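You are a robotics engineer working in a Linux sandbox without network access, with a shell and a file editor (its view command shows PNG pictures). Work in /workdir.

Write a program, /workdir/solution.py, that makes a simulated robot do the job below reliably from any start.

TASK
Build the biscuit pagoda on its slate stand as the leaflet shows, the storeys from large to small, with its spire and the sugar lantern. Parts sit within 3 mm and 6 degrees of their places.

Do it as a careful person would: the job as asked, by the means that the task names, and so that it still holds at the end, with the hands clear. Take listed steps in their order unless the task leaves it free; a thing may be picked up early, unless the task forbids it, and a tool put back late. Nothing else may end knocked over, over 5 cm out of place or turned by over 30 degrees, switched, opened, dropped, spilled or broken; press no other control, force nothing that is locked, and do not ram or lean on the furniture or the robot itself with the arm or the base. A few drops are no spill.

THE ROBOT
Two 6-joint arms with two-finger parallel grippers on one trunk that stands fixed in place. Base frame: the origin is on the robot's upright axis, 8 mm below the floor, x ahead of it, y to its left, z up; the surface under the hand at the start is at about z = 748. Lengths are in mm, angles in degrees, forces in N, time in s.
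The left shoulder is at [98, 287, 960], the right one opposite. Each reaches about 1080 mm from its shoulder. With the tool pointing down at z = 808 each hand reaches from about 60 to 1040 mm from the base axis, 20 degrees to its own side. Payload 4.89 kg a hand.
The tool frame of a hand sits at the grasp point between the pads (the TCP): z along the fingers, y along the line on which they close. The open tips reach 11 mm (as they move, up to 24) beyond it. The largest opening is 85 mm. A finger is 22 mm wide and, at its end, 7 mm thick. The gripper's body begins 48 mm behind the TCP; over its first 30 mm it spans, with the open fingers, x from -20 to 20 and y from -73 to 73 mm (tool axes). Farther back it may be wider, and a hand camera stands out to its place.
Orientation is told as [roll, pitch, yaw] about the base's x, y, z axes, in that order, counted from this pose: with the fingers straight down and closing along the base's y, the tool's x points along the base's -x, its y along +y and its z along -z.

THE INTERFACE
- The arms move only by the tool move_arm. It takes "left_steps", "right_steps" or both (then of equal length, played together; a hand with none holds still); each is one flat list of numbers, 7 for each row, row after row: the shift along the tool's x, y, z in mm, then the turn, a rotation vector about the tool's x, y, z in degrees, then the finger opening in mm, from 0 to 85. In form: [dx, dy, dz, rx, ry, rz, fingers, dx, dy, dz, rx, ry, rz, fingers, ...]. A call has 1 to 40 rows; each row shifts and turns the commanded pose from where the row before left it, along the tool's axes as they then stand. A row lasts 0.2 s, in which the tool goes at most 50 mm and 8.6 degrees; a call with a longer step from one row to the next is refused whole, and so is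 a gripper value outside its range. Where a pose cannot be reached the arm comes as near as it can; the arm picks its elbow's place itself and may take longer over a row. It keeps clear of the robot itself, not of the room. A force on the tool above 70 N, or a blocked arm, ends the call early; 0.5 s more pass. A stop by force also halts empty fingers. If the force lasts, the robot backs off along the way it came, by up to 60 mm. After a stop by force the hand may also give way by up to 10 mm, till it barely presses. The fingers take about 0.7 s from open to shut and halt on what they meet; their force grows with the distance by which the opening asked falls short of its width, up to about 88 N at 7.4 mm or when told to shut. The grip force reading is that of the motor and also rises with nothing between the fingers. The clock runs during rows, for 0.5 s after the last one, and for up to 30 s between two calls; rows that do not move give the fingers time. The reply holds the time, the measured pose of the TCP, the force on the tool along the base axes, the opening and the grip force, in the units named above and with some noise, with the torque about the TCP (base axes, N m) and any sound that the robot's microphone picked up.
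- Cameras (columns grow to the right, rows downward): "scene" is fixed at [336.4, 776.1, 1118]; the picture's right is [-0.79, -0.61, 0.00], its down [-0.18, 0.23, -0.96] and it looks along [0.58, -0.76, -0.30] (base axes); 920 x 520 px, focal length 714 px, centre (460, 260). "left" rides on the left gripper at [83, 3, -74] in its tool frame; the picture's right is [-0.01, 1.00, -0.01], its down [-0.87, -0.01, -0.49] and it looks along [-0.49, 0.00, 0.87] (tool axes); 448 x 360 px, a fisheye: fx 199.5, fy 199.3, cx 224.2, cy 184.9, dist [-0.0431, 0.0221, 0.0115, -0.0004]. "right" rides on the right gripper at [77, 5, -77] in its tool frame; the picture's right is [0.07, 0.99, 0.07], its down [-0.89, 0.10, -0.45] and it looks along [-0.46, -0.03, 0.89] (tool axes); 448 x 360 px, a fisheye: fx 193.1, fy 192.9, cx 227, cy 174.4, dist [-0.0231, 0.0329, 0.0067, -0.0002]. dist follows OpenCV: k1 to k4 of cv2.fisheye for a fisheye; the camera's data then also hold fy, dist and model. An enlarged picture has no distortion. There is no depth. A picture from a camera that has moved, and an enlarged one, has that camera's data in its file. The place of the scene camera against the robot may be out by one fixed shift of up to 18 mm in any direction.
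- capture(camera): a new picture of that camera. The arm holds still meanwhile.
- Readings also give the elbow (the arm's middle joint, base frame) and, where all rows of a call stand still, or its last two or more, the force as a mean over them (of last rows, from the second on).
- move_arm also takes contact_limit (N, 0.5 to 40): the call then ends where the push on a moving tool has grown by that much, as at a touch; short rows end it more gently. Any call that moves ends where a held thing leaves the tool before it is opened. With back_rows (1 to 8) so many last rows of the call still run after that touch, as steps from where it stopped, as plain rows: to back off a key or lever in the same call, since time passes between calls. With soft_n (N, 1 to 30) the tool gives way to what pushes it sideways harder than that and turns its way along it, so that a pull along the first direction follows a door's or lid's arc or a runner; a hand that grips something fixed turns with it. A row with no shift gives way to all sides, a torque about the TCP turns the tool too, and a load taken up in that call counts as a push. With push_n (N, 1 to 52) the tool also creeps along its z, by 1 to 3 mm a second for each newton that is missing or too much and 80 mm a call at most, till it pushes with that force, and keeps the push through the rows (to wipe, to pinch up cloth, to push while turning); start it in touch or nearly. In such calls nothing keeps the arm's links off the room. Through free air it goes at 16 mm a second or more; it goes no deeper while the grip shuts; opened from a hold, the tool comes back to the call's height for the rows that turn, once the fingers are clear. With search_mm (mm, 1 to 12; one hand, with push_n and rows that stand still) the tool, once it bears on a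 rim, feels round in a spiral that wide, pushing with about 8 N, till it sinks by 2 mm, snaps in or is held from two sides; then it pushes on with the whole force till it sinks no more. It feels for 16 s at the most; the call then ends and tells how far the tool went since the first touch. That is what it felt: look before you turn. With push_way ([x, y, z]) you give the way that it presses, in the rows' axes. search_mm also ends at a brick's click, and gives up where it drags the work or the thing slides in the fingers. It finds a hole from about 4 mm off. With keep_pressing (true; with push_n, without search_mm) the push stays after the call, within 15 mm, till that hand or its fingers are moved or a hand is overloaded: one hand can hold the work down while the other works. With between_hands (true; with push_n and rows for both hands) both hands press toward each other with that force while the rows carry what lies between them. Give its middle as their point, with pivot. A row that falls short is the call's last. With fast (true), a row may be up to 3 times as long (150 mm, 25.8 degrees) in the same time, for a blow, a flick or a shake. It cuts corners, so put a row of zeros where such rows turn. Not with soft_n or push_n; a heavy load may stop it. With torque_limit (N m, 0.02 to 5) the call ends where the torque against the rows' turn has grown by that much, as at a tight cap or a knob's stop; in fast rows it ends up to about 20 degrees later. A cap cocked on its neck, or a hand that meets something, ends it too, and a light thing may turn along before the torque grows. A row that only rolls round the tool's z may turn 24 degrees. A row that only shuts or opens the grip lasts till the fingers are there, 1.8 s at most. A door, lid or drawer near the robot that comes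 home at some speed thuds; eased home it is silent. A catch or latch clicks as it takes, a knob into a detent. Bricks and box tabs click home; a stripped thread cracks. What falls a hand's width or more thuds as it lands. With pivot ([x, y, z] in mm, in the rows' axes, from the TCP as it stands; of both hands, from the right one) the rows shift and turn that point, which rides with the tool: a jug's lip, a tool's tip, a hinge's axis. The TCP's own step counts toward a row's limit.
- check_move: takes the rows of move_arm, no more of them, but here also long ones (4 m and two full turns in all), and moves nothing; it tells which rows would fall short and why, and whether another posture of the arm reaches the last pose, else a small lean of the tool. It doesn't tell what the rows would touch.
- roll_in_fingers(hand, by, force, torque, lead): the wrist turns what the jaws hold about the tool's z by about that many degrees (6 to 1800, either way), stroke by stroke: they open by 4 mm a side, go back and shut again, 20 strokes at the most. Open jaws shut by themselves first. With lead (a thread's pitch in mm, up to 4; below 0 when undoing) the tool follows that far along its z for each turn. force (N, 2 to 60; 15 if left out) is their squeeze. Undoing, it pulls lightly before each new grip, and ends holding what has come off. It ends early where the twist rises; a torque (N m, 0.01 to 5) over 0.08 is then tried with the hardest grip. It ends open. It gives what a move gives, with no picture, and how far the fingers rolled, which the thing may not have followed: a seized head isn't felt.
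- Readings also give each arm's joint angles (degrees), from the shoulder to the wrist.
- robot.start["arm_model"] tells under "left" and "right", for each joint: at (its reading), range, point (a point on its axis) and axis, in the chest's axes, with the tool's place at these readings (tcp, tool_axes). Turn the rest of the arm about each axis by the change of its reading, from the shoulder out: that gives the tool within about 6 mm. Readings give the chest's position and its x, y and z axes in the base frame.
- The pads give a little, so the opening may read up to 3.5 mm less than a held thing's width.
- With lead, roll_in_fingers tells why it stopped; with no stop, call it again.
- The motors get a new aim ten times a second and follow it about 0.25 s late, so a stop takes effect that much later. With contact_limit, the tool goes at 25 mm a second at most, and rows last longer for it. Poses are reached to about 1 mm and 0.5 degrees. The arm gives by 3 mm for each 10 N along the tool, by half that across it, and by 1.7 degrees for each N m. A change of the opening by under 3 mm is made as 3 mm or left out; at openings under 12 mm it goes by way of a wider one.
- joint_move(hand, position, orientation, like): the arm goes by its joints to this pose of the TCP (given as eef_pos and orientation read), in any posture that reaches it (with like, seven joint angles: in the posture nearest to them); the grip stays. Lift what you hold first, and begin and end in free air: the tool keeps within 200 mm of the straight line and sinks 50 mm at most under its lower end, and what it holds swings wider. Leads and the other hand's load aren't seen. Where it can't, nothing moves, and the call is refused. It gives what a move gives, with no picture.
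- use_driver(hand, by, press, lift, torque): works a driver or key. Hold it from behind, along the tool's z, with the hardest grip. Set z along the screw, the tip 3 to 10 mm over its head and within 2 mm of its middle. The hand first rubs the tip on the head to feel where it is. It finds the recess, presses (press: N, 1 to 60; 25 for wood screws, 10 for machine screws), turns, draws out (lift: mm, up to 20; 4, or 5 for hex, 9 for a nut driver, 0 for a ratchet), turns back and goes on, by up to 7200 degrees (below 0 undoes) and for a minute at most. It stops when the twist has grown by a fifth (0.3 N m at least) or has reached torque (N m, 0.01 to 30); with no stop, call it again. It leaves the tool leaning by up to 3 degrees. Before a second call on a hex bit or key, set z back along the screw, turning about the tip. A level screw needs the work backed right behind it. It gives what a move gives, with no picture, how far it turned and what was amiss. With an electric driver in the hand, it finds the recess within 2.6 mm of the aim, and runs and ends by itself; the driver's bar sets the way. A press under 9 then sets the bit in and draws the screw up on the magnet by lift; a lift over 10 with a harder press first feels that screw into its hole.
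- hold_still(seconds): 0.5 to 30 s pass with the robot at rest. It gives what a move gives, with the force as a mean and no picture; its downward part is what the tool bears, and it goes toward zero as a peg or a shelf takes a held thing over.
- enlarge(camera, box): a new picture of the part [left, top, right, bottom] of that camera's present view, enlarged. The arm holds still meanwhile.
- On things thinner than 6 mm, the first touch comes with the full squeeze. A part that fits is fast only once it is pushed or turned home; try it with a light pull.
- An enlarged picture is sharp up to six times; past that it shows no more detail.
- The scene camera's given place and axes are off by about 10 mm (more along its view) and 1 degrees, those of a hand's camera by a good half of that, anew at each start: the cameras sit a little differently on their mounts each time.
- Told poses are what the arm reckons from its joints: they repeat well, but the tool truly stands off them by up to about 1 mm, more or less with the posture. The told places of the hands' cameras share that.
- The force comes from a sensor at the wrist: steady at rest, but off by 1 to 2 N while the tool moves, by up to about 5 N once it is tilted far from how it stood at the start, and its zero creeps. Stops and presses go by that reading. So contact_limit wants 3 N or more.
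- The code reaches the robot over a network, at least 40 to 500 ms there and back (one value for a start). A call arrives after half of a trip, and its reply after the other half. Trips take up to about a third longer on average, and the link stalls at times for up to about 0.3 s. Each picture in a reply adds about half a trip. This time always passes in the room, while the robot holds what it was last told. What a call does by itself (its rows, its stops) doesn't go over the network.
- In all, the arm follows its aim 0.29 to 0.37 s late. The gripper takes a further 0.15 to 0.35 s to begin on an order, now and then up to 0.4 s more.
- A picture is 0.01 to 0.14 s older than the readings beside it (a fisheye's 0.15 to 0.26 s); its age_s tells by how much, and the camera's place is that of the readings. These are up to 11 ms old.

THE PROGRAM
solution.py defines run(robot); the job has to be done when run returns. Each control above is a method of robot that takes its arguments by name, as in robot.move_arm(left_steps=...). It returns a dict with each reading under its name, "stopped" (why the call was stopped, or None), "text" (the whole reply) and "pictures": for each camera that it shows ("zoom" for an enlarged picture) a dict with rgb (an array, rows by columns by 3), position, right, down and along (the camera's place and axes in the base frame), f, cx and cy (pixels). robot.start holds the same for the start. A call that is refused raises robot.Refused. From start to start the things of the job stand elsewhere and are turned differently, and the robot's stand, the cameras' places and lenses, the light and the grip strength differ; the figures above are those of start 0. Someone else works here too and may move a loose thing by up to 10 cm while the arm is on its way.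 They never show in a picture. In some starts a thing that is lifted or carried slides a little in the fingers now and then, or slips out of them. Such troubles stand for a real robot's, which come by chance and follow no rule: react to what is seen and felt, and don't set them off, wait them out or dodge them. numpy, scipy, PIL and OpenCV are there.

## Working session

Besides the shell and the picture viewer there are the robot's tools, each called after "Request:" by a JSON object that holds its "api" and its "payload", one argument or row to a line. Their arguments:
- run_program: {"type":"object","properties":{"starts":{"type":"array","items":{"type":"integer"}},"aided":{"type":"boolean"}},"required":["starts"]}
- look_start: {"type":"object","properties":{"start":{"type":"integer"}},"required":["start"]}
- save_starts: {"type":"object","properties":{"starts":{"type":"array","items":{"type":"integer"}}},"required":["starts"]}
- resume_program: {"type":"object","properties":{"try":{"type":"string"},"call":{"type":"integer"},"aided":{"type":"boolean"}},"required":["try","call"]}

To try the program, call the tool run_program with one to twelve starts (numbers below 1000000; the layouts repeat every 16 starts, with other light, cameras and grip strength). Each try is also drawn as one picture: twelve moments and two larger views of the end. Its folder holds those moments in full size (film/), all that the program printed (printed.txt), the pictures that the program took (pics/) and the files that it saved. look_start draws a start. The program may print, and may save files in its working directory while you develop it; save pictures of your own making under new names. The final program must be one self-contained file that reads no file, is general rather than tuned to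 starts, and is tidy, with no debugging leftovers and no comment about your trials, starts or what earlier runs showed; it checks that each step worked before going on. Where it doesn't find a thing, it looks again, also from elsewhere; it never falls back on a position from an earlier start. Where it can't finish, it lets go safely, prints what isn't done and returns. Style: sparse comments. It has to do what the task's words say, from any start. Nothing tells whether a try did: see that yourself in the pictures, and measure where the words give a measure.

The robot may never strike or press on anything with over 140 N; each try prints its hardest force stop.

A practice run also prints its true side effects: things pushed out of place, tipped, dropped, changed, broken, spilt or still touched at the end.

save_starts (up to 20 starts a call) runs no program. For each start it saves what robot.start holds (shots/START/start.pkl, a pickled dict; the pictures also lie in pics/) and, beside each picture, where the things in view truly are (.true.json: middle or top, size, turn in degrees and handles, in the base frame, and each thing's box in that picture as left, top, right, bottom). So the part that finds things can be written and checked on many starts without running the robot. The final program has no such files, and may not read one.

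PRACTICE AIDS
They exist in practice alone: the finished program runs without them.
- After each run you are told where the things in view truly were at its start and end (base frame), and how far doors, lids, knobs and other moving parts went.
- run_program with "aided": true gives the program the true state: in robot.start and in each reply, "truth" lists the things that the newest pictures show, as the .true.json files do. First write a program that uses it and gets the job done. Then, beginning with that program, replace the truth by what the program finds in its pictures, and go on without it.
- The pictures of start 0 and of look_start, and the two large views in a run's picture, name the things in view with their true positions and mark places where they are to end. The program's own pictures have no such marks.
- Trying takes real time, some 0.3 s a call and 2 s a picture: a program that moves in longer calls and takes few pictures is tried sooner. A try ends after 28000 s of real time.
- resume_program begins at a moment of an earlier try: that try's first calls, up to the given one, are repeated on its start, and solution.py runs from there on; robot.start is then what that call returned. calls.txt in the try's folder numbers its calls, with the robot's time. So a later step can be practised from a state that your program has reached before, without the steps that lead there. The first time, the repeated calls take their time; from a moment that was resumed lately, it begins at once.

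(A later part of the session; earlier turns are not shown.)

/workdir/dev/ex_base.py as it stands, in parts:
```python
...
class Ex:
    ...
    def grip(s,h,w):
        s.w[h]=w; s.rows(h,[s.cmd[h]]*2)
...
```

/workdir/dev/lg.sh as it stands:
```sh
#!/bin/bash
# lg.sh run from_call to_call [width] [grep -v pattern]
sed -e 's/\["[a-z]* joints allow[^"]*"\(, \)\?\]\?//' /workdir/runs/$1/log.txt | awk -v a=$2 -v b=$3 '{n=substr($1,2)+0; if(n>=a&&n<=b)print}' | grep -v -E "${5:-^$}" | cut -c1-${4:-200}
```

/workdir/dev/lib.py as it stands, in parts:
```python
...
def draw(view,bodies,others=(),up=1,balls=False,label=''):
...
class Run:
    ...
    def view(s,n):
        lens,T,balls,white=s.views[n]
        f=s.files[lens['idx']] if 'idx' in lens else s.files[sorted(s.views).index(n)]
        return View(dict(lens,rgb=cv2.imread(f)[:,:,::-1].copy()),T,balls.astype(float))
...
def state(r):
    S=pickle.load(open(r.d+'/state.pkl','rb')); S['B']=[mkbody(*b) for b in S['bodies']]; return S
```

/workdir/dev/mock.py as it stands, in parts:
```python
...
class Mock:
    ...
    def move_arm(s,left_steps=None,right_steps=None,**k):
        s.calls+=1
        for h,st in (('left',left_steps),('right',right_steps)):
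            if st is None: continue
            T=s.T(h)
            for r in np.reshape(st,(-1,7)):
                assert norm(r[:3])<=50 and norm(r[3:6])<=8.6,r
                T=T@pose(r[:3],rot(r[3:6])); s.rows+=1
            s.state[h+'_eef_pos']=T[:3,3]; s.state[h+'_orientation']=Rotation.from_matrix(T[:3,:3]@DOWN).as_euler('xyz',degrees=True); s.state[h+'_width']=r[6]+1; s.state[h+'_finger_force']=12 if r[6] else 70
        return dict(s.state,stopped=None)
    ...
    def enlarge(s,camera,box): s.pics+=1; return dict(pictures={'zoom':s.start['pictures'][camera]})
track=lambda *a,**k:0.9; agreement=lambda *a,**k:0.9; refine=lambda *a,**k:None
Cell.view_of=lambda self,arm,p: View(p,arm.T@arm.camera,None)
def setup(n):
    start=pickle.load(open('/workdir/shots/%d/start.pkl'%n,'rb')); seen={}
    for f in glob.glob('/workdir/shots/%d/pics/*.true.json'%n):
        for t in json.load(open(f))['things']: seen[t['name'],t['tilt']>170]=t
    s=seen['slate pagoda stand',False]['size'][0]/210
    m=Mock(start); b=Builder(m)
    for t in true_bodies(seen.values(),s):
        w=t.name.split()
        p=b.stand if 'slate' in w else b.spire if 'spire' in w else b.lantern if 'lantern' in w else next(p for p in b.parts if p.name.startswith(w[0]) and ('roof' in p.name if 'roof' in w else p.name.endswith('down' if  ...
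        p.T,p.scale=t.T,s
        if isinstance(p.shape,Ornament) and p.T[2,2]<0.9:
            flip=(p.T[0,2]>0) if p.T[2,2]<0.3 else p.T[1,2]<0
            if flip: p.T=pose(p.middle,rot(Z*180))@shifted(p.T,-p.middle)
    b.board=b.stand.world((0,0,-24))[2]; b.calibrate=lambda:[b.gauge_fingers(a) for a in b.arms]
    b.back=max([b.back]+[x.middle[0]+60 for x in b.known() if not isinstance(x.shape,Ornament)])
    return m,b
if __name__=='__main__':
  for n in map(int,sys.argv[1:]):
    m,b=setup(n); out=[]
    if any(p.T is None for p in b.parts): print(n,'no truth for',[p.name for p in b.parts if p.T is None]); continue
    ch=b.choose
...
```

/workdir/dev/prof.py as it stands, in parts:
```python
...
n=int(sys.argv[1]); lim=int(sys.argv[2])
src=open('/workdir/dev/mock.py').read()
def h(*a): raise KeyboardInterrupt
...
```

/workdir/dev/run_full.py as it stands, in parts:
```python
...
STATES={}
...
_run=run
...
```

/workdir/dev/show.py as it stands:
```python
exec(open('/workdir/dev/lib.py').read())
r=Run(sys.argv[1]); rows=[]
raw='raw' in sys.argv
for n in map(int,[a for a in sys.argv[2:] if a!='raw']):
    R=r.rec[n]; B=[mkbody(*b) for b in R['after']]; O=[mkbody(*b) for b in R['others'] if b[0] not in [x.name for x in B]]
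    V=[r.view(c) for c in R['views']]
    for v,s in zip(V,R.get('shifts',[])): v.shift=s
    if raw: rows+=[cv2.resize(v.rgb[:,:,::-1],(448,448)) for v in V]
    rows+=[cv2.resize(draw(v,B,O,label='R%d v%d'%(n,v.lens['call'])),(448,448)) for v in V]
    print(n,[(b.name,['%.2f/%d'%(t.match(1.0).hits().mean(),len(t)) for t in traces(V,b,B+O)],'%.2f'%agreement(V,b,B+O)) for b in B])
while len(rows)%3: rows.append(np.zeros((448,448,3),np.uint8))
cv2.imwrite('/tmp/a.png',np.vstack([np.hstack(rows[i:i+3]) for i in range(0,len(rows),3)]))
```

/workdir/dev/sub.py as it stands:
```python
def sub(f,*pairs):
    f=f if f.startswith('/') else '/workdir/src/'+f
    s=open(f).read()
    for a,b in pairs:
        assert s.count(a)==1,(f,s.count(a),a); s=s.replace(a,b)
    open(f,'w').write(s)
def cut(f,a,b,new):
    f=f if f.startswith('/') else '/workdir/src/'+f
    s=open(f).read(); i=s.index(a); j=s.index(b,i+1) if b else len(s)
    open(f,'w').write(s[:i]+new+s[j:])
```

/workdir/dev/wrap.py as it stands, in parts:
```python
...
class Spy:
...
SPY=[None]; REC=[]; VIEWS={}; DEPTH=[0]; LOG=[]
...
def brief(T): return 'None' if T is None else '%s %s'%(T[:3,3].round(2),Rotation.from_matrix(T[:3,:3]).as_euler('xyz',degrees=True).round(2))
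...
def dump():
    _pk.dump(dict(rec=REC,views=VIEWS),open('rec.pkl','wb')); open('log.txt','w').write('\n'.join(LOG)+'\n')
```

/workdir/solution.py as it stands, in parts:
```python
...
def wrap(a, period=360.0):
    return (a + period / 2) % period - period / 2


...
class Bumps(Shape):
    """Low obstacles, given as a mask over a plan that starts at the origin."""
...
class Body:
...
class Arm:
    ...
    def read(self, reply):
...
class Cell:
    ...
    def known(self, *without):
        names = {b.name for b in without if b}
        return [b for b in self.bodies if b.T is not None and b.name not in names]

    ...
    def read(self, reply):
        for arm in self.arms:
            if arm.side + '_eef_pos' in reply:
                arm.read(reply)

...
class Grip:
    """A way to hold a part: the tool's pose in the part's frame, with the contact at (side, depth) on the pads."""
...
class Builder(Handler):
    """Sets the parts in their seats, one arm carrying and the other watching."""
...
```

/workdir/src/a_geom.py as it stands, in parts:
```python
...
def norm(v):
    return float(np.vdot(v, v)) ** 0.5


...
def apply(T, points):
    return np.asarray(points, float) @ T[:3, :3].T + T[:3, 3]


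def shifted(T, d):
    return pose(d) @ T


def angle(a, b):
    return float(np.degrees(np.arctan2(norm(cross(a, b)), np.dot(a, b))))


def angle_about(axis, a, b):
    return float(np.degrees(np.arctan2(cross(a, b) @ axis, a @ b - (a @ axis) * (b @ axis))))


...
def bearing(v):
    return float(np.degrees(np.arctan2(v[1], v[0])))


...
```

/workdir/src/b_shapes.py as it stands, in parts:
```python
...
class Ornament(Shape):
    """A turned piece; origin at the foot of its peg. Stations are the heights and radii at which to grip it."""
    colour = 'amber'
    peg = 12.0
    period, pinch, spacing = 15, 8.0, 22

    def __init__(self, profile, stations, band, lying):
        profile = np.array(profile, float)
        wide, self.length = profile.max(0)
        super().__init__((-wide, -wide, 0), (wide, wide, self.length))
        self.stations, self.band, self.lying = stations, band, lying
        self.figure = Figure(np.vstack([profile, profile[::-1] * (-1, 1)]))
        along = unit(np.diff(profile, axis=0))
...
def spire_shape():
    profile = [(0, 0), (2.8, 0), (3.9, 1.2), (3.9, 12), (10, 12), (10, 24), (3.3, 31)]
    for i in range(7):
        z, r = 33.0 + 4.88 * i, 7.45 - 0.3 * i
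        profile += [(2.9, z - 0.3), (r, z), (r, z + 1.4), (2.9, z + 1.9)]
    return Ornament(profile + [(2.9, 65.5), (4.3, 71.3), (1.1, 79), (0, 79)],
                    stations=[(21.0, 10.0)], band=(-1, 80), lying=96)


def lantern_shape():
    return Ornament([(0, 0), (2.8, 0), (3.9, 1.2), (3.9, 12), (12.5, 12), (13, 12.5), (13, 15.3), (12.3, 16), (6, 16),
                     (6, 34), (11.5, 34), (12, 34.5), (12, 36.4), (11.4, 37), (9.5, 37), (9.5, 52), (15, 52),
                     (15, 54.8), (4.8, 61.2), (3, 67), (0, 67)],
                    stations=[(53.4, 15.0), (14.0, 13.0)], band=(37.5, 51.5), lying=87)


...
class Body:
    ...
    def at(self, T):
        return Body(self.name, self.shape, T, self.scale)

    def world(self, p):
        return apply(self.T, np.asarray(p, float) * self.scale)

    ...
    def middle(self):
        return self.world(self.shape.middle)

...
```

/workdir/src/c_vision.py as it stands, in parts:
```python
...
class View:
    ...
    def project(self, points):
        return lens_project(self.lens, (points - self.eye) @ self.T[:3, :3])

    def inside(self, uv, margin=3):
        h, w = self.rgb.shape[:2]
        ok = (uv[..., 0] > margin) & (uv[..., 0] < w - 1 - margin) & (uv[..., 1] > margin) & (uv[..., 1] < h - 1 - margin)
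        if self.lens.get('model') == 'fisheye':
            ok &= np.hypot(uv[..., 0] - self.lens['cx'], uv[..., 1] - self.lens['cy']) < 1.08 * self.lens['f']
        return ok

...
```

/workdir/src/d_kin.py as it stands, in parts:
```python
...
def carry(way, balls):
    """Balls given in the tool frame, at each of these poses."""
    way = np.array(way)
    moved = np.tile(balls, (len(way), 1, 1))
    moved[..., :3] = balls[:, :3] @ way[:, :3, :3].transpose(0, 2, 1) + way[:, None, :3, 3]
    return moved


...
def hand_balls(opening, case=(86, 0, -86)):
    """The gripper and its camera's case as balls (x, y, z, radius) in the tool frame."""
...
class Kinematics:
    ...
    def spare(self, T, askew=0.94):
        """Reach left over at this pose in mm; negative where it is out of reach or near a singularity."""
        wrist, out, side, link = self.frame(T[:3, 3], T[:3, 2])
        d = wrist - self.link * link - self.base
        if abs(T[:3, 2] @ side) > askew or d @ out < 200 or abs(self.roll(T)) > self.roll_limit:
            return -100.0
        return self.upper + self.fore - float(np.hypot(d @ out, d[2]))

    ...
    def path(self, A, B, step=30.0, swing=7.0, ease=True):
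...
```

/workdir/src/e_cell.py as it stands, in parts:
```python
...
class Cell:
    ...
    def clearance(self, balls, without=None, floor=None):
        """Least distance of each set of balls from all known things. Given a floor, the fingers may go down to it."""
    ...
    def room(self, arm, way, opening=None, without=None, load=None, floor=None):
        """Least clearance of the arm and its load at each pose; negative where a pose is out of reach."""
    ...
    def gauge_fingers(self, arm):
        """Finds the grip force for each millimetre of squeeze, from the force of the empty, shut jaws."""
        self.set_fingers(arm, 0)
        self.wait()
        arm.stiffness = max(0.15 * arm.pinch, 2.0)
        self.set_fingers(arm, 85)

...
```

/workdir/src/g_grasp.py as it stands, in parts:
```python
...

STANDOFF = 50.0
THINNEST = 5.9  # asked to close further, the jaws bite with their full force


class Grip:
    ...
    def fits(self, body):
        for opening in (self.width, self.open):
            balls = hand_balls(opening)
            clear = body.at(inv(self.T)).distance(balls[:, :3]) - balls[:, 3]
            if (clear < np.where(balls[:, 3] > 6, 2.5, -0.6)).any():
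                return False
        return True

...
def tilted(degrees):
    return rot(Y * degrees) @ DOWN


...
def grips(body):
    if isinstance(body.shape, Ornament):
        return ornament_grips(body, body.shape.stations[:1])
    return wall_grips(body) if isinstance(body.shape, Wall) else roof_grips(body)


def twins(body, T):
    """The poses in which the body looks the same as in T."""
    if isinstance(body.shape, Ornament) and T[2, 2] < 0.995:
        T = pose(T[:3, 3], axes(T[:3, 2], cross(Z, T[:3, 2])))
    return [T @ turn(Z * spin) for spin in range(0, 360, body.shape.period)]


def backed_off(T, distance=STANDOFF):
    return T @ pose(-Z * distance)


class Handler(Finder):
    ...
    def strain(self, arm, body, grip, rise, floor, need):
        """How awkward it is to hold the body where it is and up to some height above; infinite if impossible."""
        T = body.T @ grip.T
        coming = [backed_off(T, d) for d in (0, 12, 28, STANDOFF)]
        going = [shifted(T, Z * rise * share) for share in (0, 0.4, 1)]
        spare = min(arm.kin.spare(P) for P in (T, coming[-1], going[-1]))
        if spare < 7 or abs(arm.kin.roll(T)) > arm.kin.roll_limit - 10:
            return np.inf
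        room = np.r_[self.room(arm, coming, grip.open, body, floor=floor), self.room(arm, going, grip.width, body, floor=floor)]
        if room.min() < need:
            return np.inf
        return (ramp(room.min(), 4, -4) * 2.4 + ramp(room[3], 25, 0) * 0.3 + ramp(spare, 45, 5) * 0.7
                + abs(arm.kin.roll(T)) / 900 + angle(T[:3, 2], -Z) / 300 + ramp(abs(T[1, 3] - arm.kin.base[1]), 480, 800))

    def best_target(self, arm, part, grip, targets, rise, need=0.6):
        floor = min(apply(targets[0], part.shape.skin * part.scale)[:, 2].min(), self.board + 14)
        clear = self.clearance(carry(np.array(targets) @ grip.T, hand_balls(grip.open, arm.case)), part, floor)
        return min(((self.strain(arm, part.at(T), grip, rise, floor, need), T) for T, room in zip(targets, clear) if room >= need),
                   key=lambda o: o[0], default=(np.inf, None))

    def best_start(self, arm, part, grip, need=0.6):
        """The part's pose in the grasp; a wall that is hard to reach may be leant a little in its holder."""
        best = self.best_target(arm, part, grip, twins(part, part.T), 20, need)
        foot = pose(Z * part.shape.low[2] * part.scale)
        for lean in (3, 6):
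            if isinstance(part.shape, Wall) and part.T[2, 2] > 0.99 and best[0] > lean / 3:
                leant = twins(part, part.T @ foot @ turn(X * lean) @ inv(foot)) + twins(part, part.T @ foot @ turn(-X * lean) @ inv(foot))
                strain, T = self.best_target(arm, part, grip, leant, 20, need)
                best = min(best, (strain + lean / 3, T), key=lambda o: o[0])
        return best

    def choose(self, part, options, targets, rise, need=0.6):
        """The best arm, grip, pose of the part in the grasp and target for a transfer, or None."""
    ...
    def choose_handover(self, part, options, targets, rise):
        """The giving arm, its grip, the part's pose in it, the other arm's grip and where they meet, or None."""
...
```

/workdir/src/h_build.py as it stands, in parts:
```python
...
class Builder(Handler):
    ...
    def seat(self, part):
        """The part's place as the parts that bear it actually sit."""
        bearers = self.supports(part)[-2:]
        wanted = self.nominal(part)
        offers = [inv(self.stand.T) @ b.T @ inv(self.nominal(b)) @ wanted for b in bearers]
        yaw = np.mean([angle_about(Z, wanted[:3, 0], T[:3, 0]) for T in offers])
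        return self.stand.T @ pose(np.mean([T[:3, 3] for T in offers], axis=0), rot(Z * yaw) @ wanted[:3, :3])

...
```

```bash
cd /workdir; cat > dev/restore.py <<'E'
def restore(b,S):
    by={x.name:x for x in b.bodies}
    for n,T,s in S['bodies']: by[n].T,by[n].scale=T,s
    b.board,b.back=S['board'],S['back']; b.placed=[by[n] for n in S['placed']]
    for k,v in S.get('more',dict(vacant=S.get('vacant'))).items(): setattr(b,k,v)
    b.bumps=[Body('holders',Bumps(np.unpackbits(m)[:sh[0]*sh[1]].reshape(sh)>0,2.0,4.0),T) for T,m,sh in S['bumps']]
    for a,d in zip(b.arms,S['arms']):
        a.mount,a.bias,a.opening,a.hold,a.stiffness=d['mount'],d['bias'],d['opening'],d['hold'],d.get('stiffness') or 5.0
        a.held=by.get(d['held'])
        if d['grip']: a.grip=Grip.__new__(Grip); a.grip.__dict__.update(d['grip'])
        a.read(b.robot.start)
E
cat > dev/off.py <<'E'
exec(open('/workdir/dev/mock.py').read().split("if __name__")[0].replace("track=lambda","_t=lambda").replace("; agreement=lambda *a,**k:0.9; refine=lambda *a,**k:None",""))
exec(open('/workdir/dev/restore.py').read())
def load(run,call):
    D=pickle.load(open('/workdir/runs/%s/states.pkl'%run,'rb')); c=max(k for k in D['states'] if k<=call)
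    m=Mock(D['start']); b=Builder(m); restore(b,D['states'][c]); return m,b
E
cat > dev/mkresume.py <<'E'
# mkresume.py RUN CALL -> solution.py that goes on from the state at that call (prints the call to resume at)
import sys,pickle,glob,base64,zlib
D=pickle.load(open('/workdir/runs/%s/states.pkl'%sys.argv[1],'rb')); c=max(k for k in D['states'] if k<=int(sys.argv[2]))
import numpy as np
st={k:v for k,v in D['start'].items() if k in('arm_model','chest position','chest axes') or k.startswith(('left_','right_'))}
st['pictures']={h:{k:(np.zeros(np.shape(v),np.uint8) if k=='rgb' else v) for k,v in D['start']['pictures'][h].items() if k!='truth'} for h in('left','right')}
blob=base64.b64encode(zlib.compress(pickle.dumps((c,D['states'][c],st)))).decode()
src=''.join(open(f).read() for f in sorted(glob.glob('/workdir/src/*.py'))+['/workdir/dev/wrap.py','/workdir/dev/run_full.py','/workdir/dev/restore.py'])
src+='''
import base64,zlib
_C,_S,_ST=_pk.loads(zlib.decompress(base64.b64decode(%r)))
def _cal(s):
    s.robot.start=s.robot.r.start; restore(s,_S)
    %s
Builder.calibrate=_cal
def run(robot):
    SPY[0]=Spy(robot,_C); SPY[0].start=_ST
    try: _run(SPY[0])
    finally:
        dump(); _pk.dump(dict(states=STATES,start=_ST),open('states.pkl','wb'))
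        print('calls',SPY[0].n,'clock',SPY[0].clock,'cpu %%.0f'%%_time.process_time())
'''%(blob,sys.argv[3] if len(sys.argv)>3 else '')
open('/workdir/solution.py','w').write(src); print('resume at',c)
E
dev/lg.sh 015_start0 380 405 170 " mv |look|STATE" | tail -12; python dev/show.py 015_start0 $(grep -o "R[0-9]* " runs/015_start0/log.txt | tail -1 | tr -d 'R ') >/dev/null; python - <<'E'
exec(open('/workdir/dev/off.py').read())
m,b=load('015_start0',405); r=Run('015_start0')
cs=[c for c in sorted(r.views) if 340<c<405]; print(cs); p=b.parts[1]; print(brief(p.T),b.board)
vs=[r.view(c) for c in cs]; vs=[v for v in vs if v.lens.get('model')!='fisheye'][-3:]
cv2.imwrite('/tmp/a.png',np.hstack([cv2.resize(draw(v,[p],b.known()),(448,448)) for v in vs]))
E
```

```text
[396 827] > examine [ 820.  -280.   799.5] (sugar lantern)
[402 845]   ranked [399, 402] sugar lantern 0.83; sugar lantern 0.18; sugar lantern 0.17; sugar lantern 0.16; sugar lantern 0.16 [ 821.27 -283.2   759.42] [ 0.08 -0.18 -0
[402 845]   ranked [399, 402] sugar lantern 0.83 [ 821.29 -283.21  759.4 ] [ 0.08 -0.17 -0.  ]
[405 855]   ranked [399, 402, 405] sugar lantern 0.86; spire 0.05 [ 821.05 -283.06  759.65] [ 0.13 -0.05  0.  ]
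[405 855] < examine None cpu 2.3
[405 855] < search None cpu 52.5
[405 855] > fetch large wall, slot down
[405 855] > choose large wall, slot down <generator object wall_grips at 0x7fcece85be10> ([805.21 184.37 802.25] [  0.13   0.25 -14.62], [805.21 184.37 802.25] [ -0.13  -
[405 855] < choose None cpu 0.1
[405 855] > choose_handover large wall, slot down <generator object wall_grips at 0x7fcece85be10> ([805.21 184.37 802.25] [  0.13   0.25 -14.62], [805.21 184.37 802.25] [
[405 855] < choose_handover None cpu 0.3
[405 855] !! SETBACK in fetch there is no way to grip the large wall, slot down
[342, 345, 348, 351, 354, 357, 360, 363, 366, 369, 372, 375, 378, 381, 384, 387, 390, 393, 396, 399, 402]
[783.64 309.83 772.57] [91.54  7.49 86.13] 759.4991771060135
```

View /tmp/a.png

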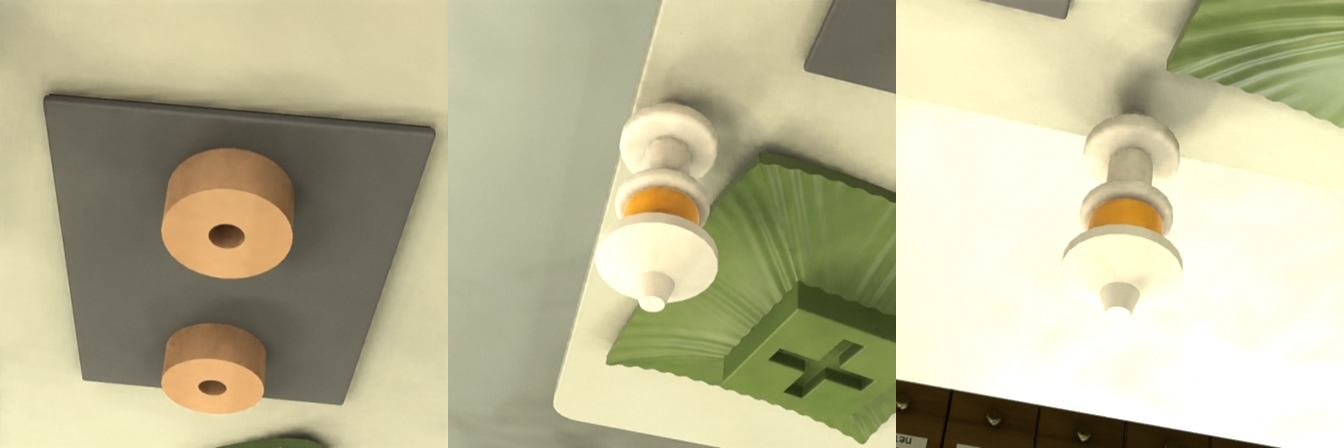

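```bash
cd /workdir; dev/lg.sh 015_start0 303 395 120 " mv |look|STATE|ranked|< ex" | head -12; python - <<'E'
exec(open('/workdir/dev/off.py').read())
m,b=load('015_start0',405); r=Run('015_start0')
p=b.parts[1]
vs=[r.view(c) for c in sorted(r.views) if 340<c<405]; vs=[v for v in vs if v.lens.get('model')!='fisheye' and v.inside(v.project(p.middle),100)][:3]
cv2.imwrite('/tmp/a.png',np.hstack([cv2.resize(draw(v,[p],b.known()),(400,400)) for v in vs]))
t=time.time(); print(b.choose(p,grips(p),twins(p,b.seat(p)),60), time.time()-t)
opts=[g for g in grips(p) if g.fits(p)]
for arm in b.arms: print([(round(g.width),g.T[:3,3].round(),round(b.best_start(arm,p,g)[0],1)) for g in opts if np.isfinite(b.best_start(arm,p,g)[0])])
t=time.time(); print(b.choose_handover(p,grips(p),twins(p,b.seat(p)),60) is not None, time.time()-t)
E
```

```text
[303 625] > search (large wall, slot down, large roof, middle wall, slot up, middle wall, slot down, middle roof, small 
[348 696] > examine [785.  290.  774.5] (large wall, slot down, middle wall, slot up)
[357 721] > examine [920.  300.  789.5] (middle wall, slot up)
[366 744] > examine [745.  360.  769.5] (sugar lantern)
[372 758] > examine [955.  420.  764.5] (sugar lantern)
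[378 776] > examine [ 755.  -165.   769.5] (sugar lantern)
[384 792] > examine [945.  400.  769.5] (sugar lantern)
[390 810] > examine [ 755.  -230.   769.5] (sugar lantern)
None 0.2478618621826172
[(40, array([-42.,  22.,   0.]), np.float64(1.1)), (40, array([-40.,  20.,   0.]), np.float64(1.1)), (40, array([ 40., -20.,   0.]), np.float64(1.1)), (40, array([ 42., -22.,   0.]), np.float64(1.1)), (40, array([ 44., -23.,   0.]), np.float64(1.0))]
[]
True 0.5650885105133057
```

View /tmp/a.png

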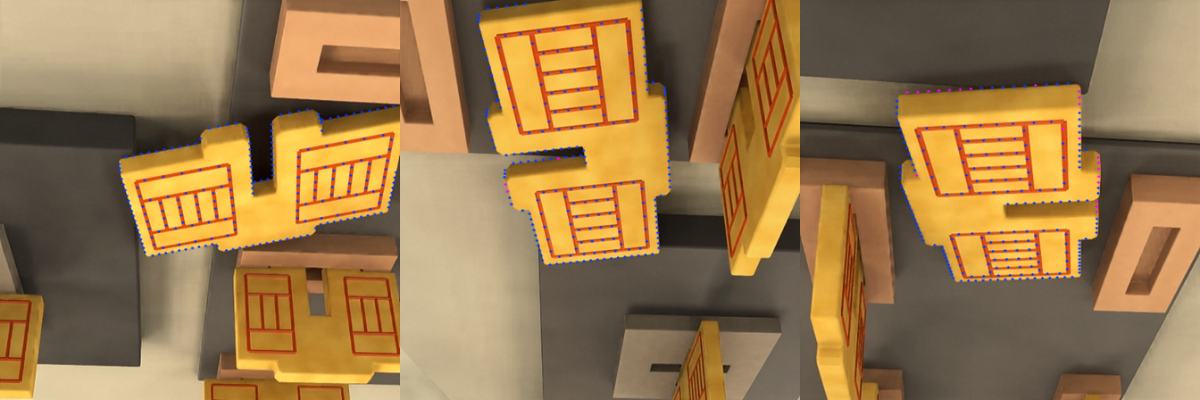

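```bash
cd /workdir; cat > dev/orn.py <<'E'
exec(open('/workdir/dev/off.py').read())
def from_survey(run):
    r=Run(run); S=pickle.load(open(r.d+'/state.pkl','rb')); n=int(run.split('start')[1])
    import os
    f='/workdir/shots/%d/start.pkl'
    m=Mock(pickle.load(open(f%n if os.path.exists(f%n) else f%(n%16),'rb'))); b=Builder(m); by={x.name:x for x in b.bodies}
    for nm,T,s in S['bodies']: by[nm].T,by[nm].scale=T,s
    b.board=b.stand.world((0,0,-24))[2]
    b.back=max([b.back]+[x.middle[0]+60 for x in b.known() if not isinstance(x.shape,Ornament)])
    return r,b
if __name__=='__main__':
  ims=[]
  for run in sys.argv[1:]:
    r,b=from_survey(run)
    for p in (b.lantern,b.spire):
        print(run,p.name,None if p.T is None else (p.T[:3,3].round(0)-(0,0,round(b.board)),p.T[:3,2].round(2)))
    print('  stand',brief(b.stand.T),'hole',b.seat(b.lantern)[:3,3].round())
    vs=[r.view(c) for c in sorted(r.views)]; c=(b.lantern if b.lantern.T is not None else b.spire).middle
    v=min((v for v in vs if v.lens.get('model')=='fisheye'),key=lambda v:norm(v.eye-c)+3*angle(c-v.eye,v.T[:3,2]))
    u=np.clip(v.project(c).astype(int),70,(378,290)); ims.append(cv2.resize(v.rgb[u[1]-70:u[1]+70,u[0]-70:u[0]+70,::-1],(336,336),interpolation=cv2.INTER_CUBIC))
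  cv2.imwrite('/tmp/a.png',np.hstack(ims))
E
ls runs | grep -E "00[678]"; python dev/orn.py 007_start2 008_start18 008_start24 008_start30
```

```text
006_start13
006_start8
007_start1
007_start11
007_start14
007_start2
007_start3
007_start7
008_start18
008_start24
008_start29
008_start30Traceback (most recent call last):
  File "/workdir/dev/orn.py", line 14, in <module>
    r,b=from_survey(run)
        ~~~~~~~~~~~^^^^^
  File "/workdir/dev/orn.py", line 3, in from_survey
    r=Run(run); S=pickle.load(open(r.d+'/state.pkl','rb')); n=int(run.split('start')[1])
                              ~~~~^^^^^^^^^^^^^^^^^^^^^^^
FileNotFoundError: [Errno 2] No such file or directory: '/workdir/runs/007_start2/state.pkl'
```

View /tmp/a.png

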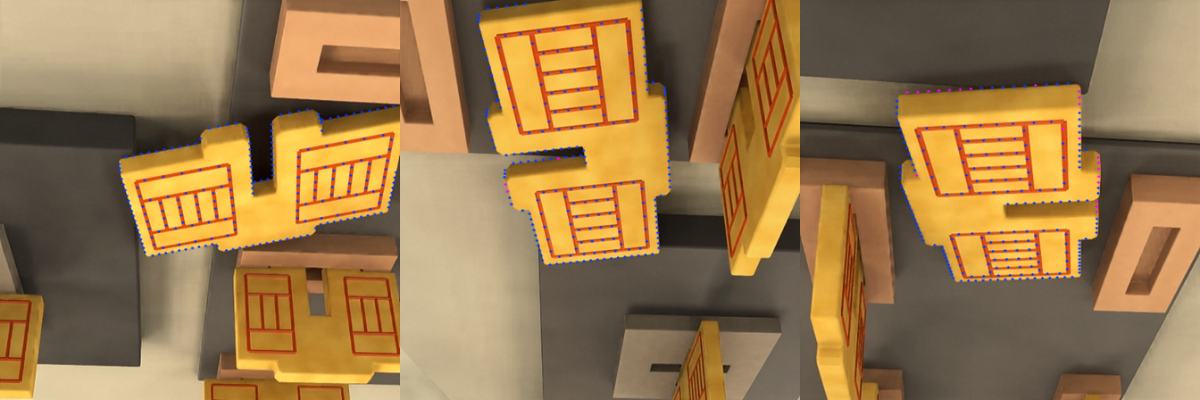

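```bash
cd /workdir; python dev/orn.py 008_start18 008_start24 008_start30 008_start29
```

```text
008_start18 sugar lantern (array([ 780., -471.,  -12.]), array([-0.,  0.,  1.]))
008_start18 spire (array([ 662., -342.,    0.]), array([-0.94,  0.32, -0.11]))
  stand [881.46  87.7  769.34] [ -0.01   0.04 -15.98] hole [962.  31. 751.]
008_start24 sugar lantern (array([ 765., -258.,    5.]), array([0.03, 0.77, 0.64]))
008_start24 spire (array([ 642., -282.,    2.]), array([-0.99,  0.05, -0.14]))
  stand [789.69 -22.71 776.73] [0.06 0.06 9.33] hole [892. -41. 757.]
008_start30 sugar lantern (array([ 694., -264.,    4.]), array([-1.  ,  0.  , -0.04]))
008_start30 spire (array([ 670., -244.,    0.]), array([-0.99,  0.04, -0.11]))
  stand [752.13  43.04 779.57] [  -0.37   -0.03 -150.82] hole [654.  26. 761.]
008_start29 sugar lantern (array([1050., -249.,    0.]), array([-0.,  0.,  1.]))
008_start29 spire (array([ 747., -250.,    0.]), array([0., 0., 1.]))
  stand [897.18  69.64 780.84] [ -0.36  -0.06 170.94] hole [811. 116. 763.]
```

View /tmp/a.png

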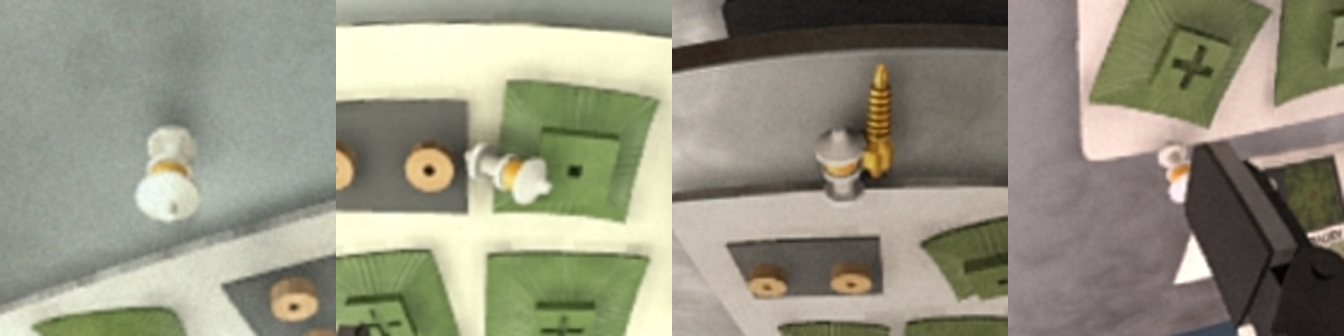

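```bash
cd /workdir; cat > /tmp/t2.py <<'E'
exec(open('/workdir/dev/orn.py').read().split("if __name__=='__main__':\n  ims")[0])
for run in sys.argv[1:]:
    r,b=from_survey(run)
    for p in b.parts[:9]:
        if run.endswith('24') and p is b.parts[8]: continue
        p.T=b.seat(p); b.placed.append(p)
    for p in (b.lantern,b.spire):
        G=[g for g in grips(p) if g.fits(p)]; tl=lambda g:round(angle_about(Y,-Z,g.T[:3,2]))
        for arm in b.arms:
            t=time.time()
            print(run,p.name,arm.side,'take',sorted({tl(g) for g in G if np.isfinite(b.best_start(arm,p,g)[0])}),'put',sorted({tl(g) for g in G if np.isfinite(b.best_target(arm,p,g,twins(p,b.seat(p)),25)[0])}),'%.0fs'%(time.time()-t))
E
python /tmp/t2.py 008_start18 008_start24 008_start30
```

```text
008_start18 sugar lantern left take [] put [] 2s
008_start18 sugar lantern right take [-45, -30, -15, 0, 15, 30, 45, 60] put [] 7s
008_start18 spire left take [-75, -60, -45, 60, 75] put [-90, -75, -60, -45, -30, -15, 15, 30, 45, 60, 75] 2s
008_start18 spire right take [60, 75, 90, 105] put [-90, -75, -60, -45, -30, 30, 45, 60, 75] 2s
008_start24 sugar lantern left take [-45, -30, 45] put [] 2s
008_start24 sugar lantern right take [-90, -75, -60, -45, -30, 45, 60, 75, 90, 105] put [] 3s
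008_start24 spire left take [-105, -90, -75, -60, -45, 60, 75, 90, 105] put [15] 1s
008_start24 spire right take [75, 90, 105] put [-45, -30, -15, 0, 15, 30, 45] 2s
008_start30 sugar lantern left take [] put [-60, -45, -30, -15, 30, 45, 60, 75] 3s
008_start30 sugar lantern right take [] put [-60, -45, -30, -15, 30, 45, 60] 4s
008_start30 spire left take [] put [-90, -75, -60, -45, -30, -15, 0, 15, 30, 45, 60, 75] 3s
008_start30 spire right take [] put [-90, -75, -60, -45, -30, -15, 0, 15, 30, 45, 60, 75] 3s
```

```bash
cd /workdir; cat > /tmp/t3.py <<'E'
exec(open('/workdir/dev/orn.py').read().split("if __name__=='__main__':\n  ims")[0])
for run in sys.argv[1:]:
    r,b=from_survey(run); print(run,'back',b.back,[a.kin.base.round() for a in b.arms])
    for p in b.parts[:9]: p.T=b.seat(p); b.placed.append(p)
    p=b.lantern; back=b.back
    for b.back in (back,2000):
      for arm in b.arms:
        out=[]
        for tilt in range(-75,76,5):
            g=Grip(Z*53.4*p.scale,tilted(tilt),30*p.scale,0,0,7,2.5)
            for T in twins(p,b.seat(p)):
                P=T@g.T
                if arm.kin.spare(shifted(P,25*Z))>7: out.append((round(b.room(arm,[P,backed_off(P),shifted(P,25*Z)],g.open,p,floor=b.board).min(),1),tilt,round(bearing(-P[:3,2])),round(arm.kin.spare(P))))
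        print('  ',round(b.back),arm.side,[tuple(map(float,o)) for o in sorted(out)[::-1][:6]])
E
python /tmp/t3.py 008_start18 008_start24
```

```text
008_start18 back 1067.109598265718 [array([ 60., 420., 960.]), array([  60., -420.,  960.])]
   1067 left [(-14.7, 60.0, -151.0, 28.0), (-14.7, -60.0, -151.0, 28.0), (-15.9, 55.0, -151.0, 31.0), (-15.9, -55.0, -151.0, 31.0), (-16.4, 70.0, -151.0, 11.0), (-16.4, 65.0, -151.0, 22.0)]
   1067 right [(-2.8, 40.0, -106.0, 16.0), (-2.8, -40.0, -106.0, 16.0), (-3.8, 60.0, -106.0, 32.0), (-3.8, -60.0, -106.0, 32.0), (-4.7, 55.0, -106.0, 32.0), (-4.7, -55.0, -106.0, 32.0)]
   2000 left [(-14.7, 60.0, -151.0, 28.0), (-14.7, -60.0, -151.0, 28.0), (-15.9, 55.0, -151.0, 31.0), (-15.9, -55.0, -151.0, 31.0), (-16.4, 70.0, -151.0, 11.0), (-16.4, 65.0, -151.0, 22.0)]
   2000 right [(-2.8, 40.0, -106.0, 16.0), (-2.8, -40.0, -106.0, 16.0), (-3.8, 60.0, -106.0, 32.0), (-3.8, -60.0, -106.0, 32.0), (-4.7, 55.0, -106.0, 32.0), (-4.7, -55.0, -106.0, 32.0)]
008_start24 back 1051.4717835366237 [array([ 60., 420., 960.]), array([  60., -420.,  960.])]
   1051 left [(-5.4, 60.0, 84.0, 41.0), (-5.4, -60.0, 84.0, 41.0), (-6.4, 65.0, 84.0, 42.0), (-8.6, 70.0, 84.0, 42.0), (-9.3, -65.0, 84.0, 42.0), (-9.9, 30.0, 84.0, 17.0)]
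   1051 right [(-2.6, 40.0, -81.0, 40.0), (-2.6, -40.0, -81.0, 40.0), (-4.1, 60.0, -81.0, 42.0), (-4.1, -60.0, -81.0, 42.0), (-4.8, 45.0, -81.0, 42.0), (-4.8, -45.0, -81.0, 42.0)]
   2000 left [(-5.4, 60.0, 84.0, 41.0), (-5.4, -60.0, 84.0, 41.0), (-6.4, 65.0, 84.0, 42.0), (-8.6, 70.0, 84.0, 42.0), (-9.3, -65.0, 84.0, 42.0), (-9.9, 30.0, 84.0, 17.0)]
   2000 right [(-2.6, 40.0, -81.0, 40.0), (-2.6, -40.0, -81.0, 40.0), (-4.1, 60.0, -81.0, 42.0), (-4.1, -60.0, -81.0, 42.0), (-4.8, 45.0, -81.0, 42.0), (-4.8, -45.0, -81.0, 42.0)]
```

```bash
cd /workdir; python - <<'E'
exec(open('dev/sub.py').read())
sub('b_shapes.py',("15, 8.0, 22","4, 8.0, 22"),("stations=[(21.0, 10.0)]","stations=[(21.0, 10.0), (43.5, 6.9)]"),("(53.4, 15.0), (14.0, 13.0)]","(53.4, 15.0), (14.0, 13.0), (35.5, 12.0)]"))
cut('g_grasp.py','    def best_target','    def best_start','''    def best_target(self, arm, part, grip, targets, rise, need=0.6):
        floor = min(apply(targets[0], part.shape.skin * part.scale)[:, 2].min(), self.board + 14)
        targets = [T for T in targets if (T @ grip.T)[2, 2] < 0.3 and arm.kin.spare(T @ grip.T) > SPARE]
        if targets:
            clear = self.clearance(carry(np.array(targets) @ grip.T, hand_balls(grip.open, arm.case)), part, floor)
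            targets = list(itertools.compress(targets, clear >= need))
        return min(((self.strain(arm, part.at(T), grip, rise, floor, need), T) for T in targets[::1 + len(targets) // 14]),
                   key=lambda o: o[0], default=(np.inf, None))

''')
sub('g_grasp.py',("STANDOFF = 50.0\n","STANDOFF = 50.0\nSPARE = 7.0\n"),("if spare < 7 or","if spare < SPARE or"))
sub('/workdir/dev/mock.py',("s.state[h+'_width']=r[6]+1;","s.state[h+'_width']=r[6]+0.7;"),("b.calibrate=lambda:[b.gauge_fingers(a) for a in b.arms]","pass"),
("  for n in map(int,sys.argv[1:]):\n    m,b=setup(n); out=[]\n","""  for n in sys.argv[1:]:
    m,b=setup(int(n.split('start')[-1])%16); out=[]; b.calibrate=lambda:[b.gauge_fingers(a) for a in b.arms]
    if '_' in n:
        by={x.name:x for x in b.bodies}
        for nm,T,s in pickle.load(open('/workdir/runs/%s/state.pkl'%n,'rb'))['bodies']: by[nm].T,by[nm].scale=T,s
        b.board=b.stand.world((0,0,-24))[2]
        for p in b.parts[:8]:
            if isinstance(p.shape,Roof): b.vacant.append(p.T[:3,3])
            p.T=b.seat(p); b.placed.append(p)
"""))
E
(timeout 550 python dev/mock.py 008_start18 008_start30 > /tmp/o1 2>&1 &) ; timeout 550 python dev/mock.py 008_start24 008_start29; sleep 20; cat /tmp/o1
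```

```text
Setback: the sugar lantern cannot be reached.
Setback: the sugar lantern cannot be reached.
Setback: the sugar lantern cannot be reached.
Setback: the sugar lantern cannot be reached.
Setback: the sugar lantern cannot be reached.
Setback: the sugar lantern cannot be reached.
Setback: the sugar lantern cannot be reached.
Setback: the sugar lantern cannot be reached.
008_start24 8 sl:NONE(18s) sl:NONE(21s) sl:NONE(26s) sl:NONE(18s) sl:NONE(21s) sl:NONE(24s) sl:NONE(18s) sl:NONE(21s) sl:NONE(23s) sl:NONE(17s) sl:NONE(22s) sl:NONE(25s) sl:NONE(17s) sl:NONE(21s) sl:NONE(25s) sl:NONE(18s) sl:NONE(22s) sl:NONE(25s) sl:NONE(17s) sl:NONE(20s) sl:NONE(23s) sl:NONE(15s) sl:NONE(20s) sl:NONE(24s) calls 16 rows 40 pics 0 514s
008_start29 11 sr:L11/11 sl:R30/30 s:R29/30(10s) calls 124 rows 741 pics 45 18s
Setback: no clear way for the left arm.
Setback: no clear way for the left arm.
Setback: no clear way for the left arm.
Setback: no clear way for the left arm.
Setback: no clear way for the left arm.
Setback: no clear way for the left arm.
Setback: no clear way for the left arm.
Setback: no clear way for the left arm.
008_start18 10 sr:L18/17 sl:R59/59(8s) s:L7/89 s:L7/89 s:L7/89 s:L7/89 s:L7/89 s:L7/89 s:L7/89 s:L7/89 calls 108 rows 638 pics 36 72s
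Setback: the sugar lantern cannot be reached.
Setback: the sugar lantern cannot be reached.
Setback: the sugar lantern cannot be reached.
Setback: the sugar lantern cannot be reached.
Setback: the sugar lantern cannot be reached.
Setback: the sugar lantern cannot be reached.
Setback: the sugar lantern cannot be reached.
Setback: the sugar lantern cannot be reached.
008_start30 9 sr:R0/0 sl:NONE s:NONE sl:NONE(9s) sl:NONE(11s) sl:NONE(13s) sl:NONE s:NONE sl:NONE(8s) sl:NONE(11s) sl:NONE(13s) sl:NONE s:NONE sl:NONE(8s) sl:NONE(10s) sl:NONE(12s) sl:NONE s:NONE sl:NONE(9s) sl:NONE(11s) sl:NONE(13s) sl:NONE s:NONE sl:NONE(9s) sl:NONE(11s) sl:NONE(13s) sl:NONE s:NONE sl:NONE(9s) sl:NONE(11s) sl:NONE(13s) sl:NONE s:NONE sl:NONE(9s) sl:NONE(11s) sl:NONE(13s) sl:NONE s:NONE sl:NONE(9s) sl:NONE(11s) sl:NONE(13s) calls 54 rows 233 pics 14 335s
```

```bash
cd /workdir && ls && wc -l src/*.py dev/*.py
```

```text
dev
pics
runs
shots
solution.py
src
start0
    96 src/a_geom.py
   329 src/b_shapes.py
   338 src/c_vision.py
   122 src/d_kin.py
   283 src/e_cell.py
   254 src/f_find.py
   252 src/g_grasp.py
   309 src/h_build.py
    31 dev/ex1.py
    46 dev/ex2.py
    24 dev/ex3.py
    18 dev/ex4.py
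    39 dev/ex5.py
    30 dev/ex6.py
    60 dev/ex_base.py
    30 dev/fit_stand.py
    62 dev/kin0.py
    54 dev/lib.py
    23 dev/mkresume.py
    59 dev/mock.py
    12 dev/mont.py
     5 dev/off.py
    21 dev/orn.py
    10 dev/prof.py
    61 dev/proto.py
    25 dev/rect.py
    11 dev/restore.py
    30 dev/run_full.py
    13 dev/run_survey.py
    12 dev/show.py
    10 dev/showshots.py
    10 dev/sub.py
    33 dev/t1.py
     8 dev/t2.py
    35 dev/t3.py
    21 dev/t4.py
    11 dev/t5.py
    21 dev/t6.py
    25 dev/t7.py
    27 dev/t8.py
    32 dev/t9.py
    71 dev/wrap.py
  2963 total
```

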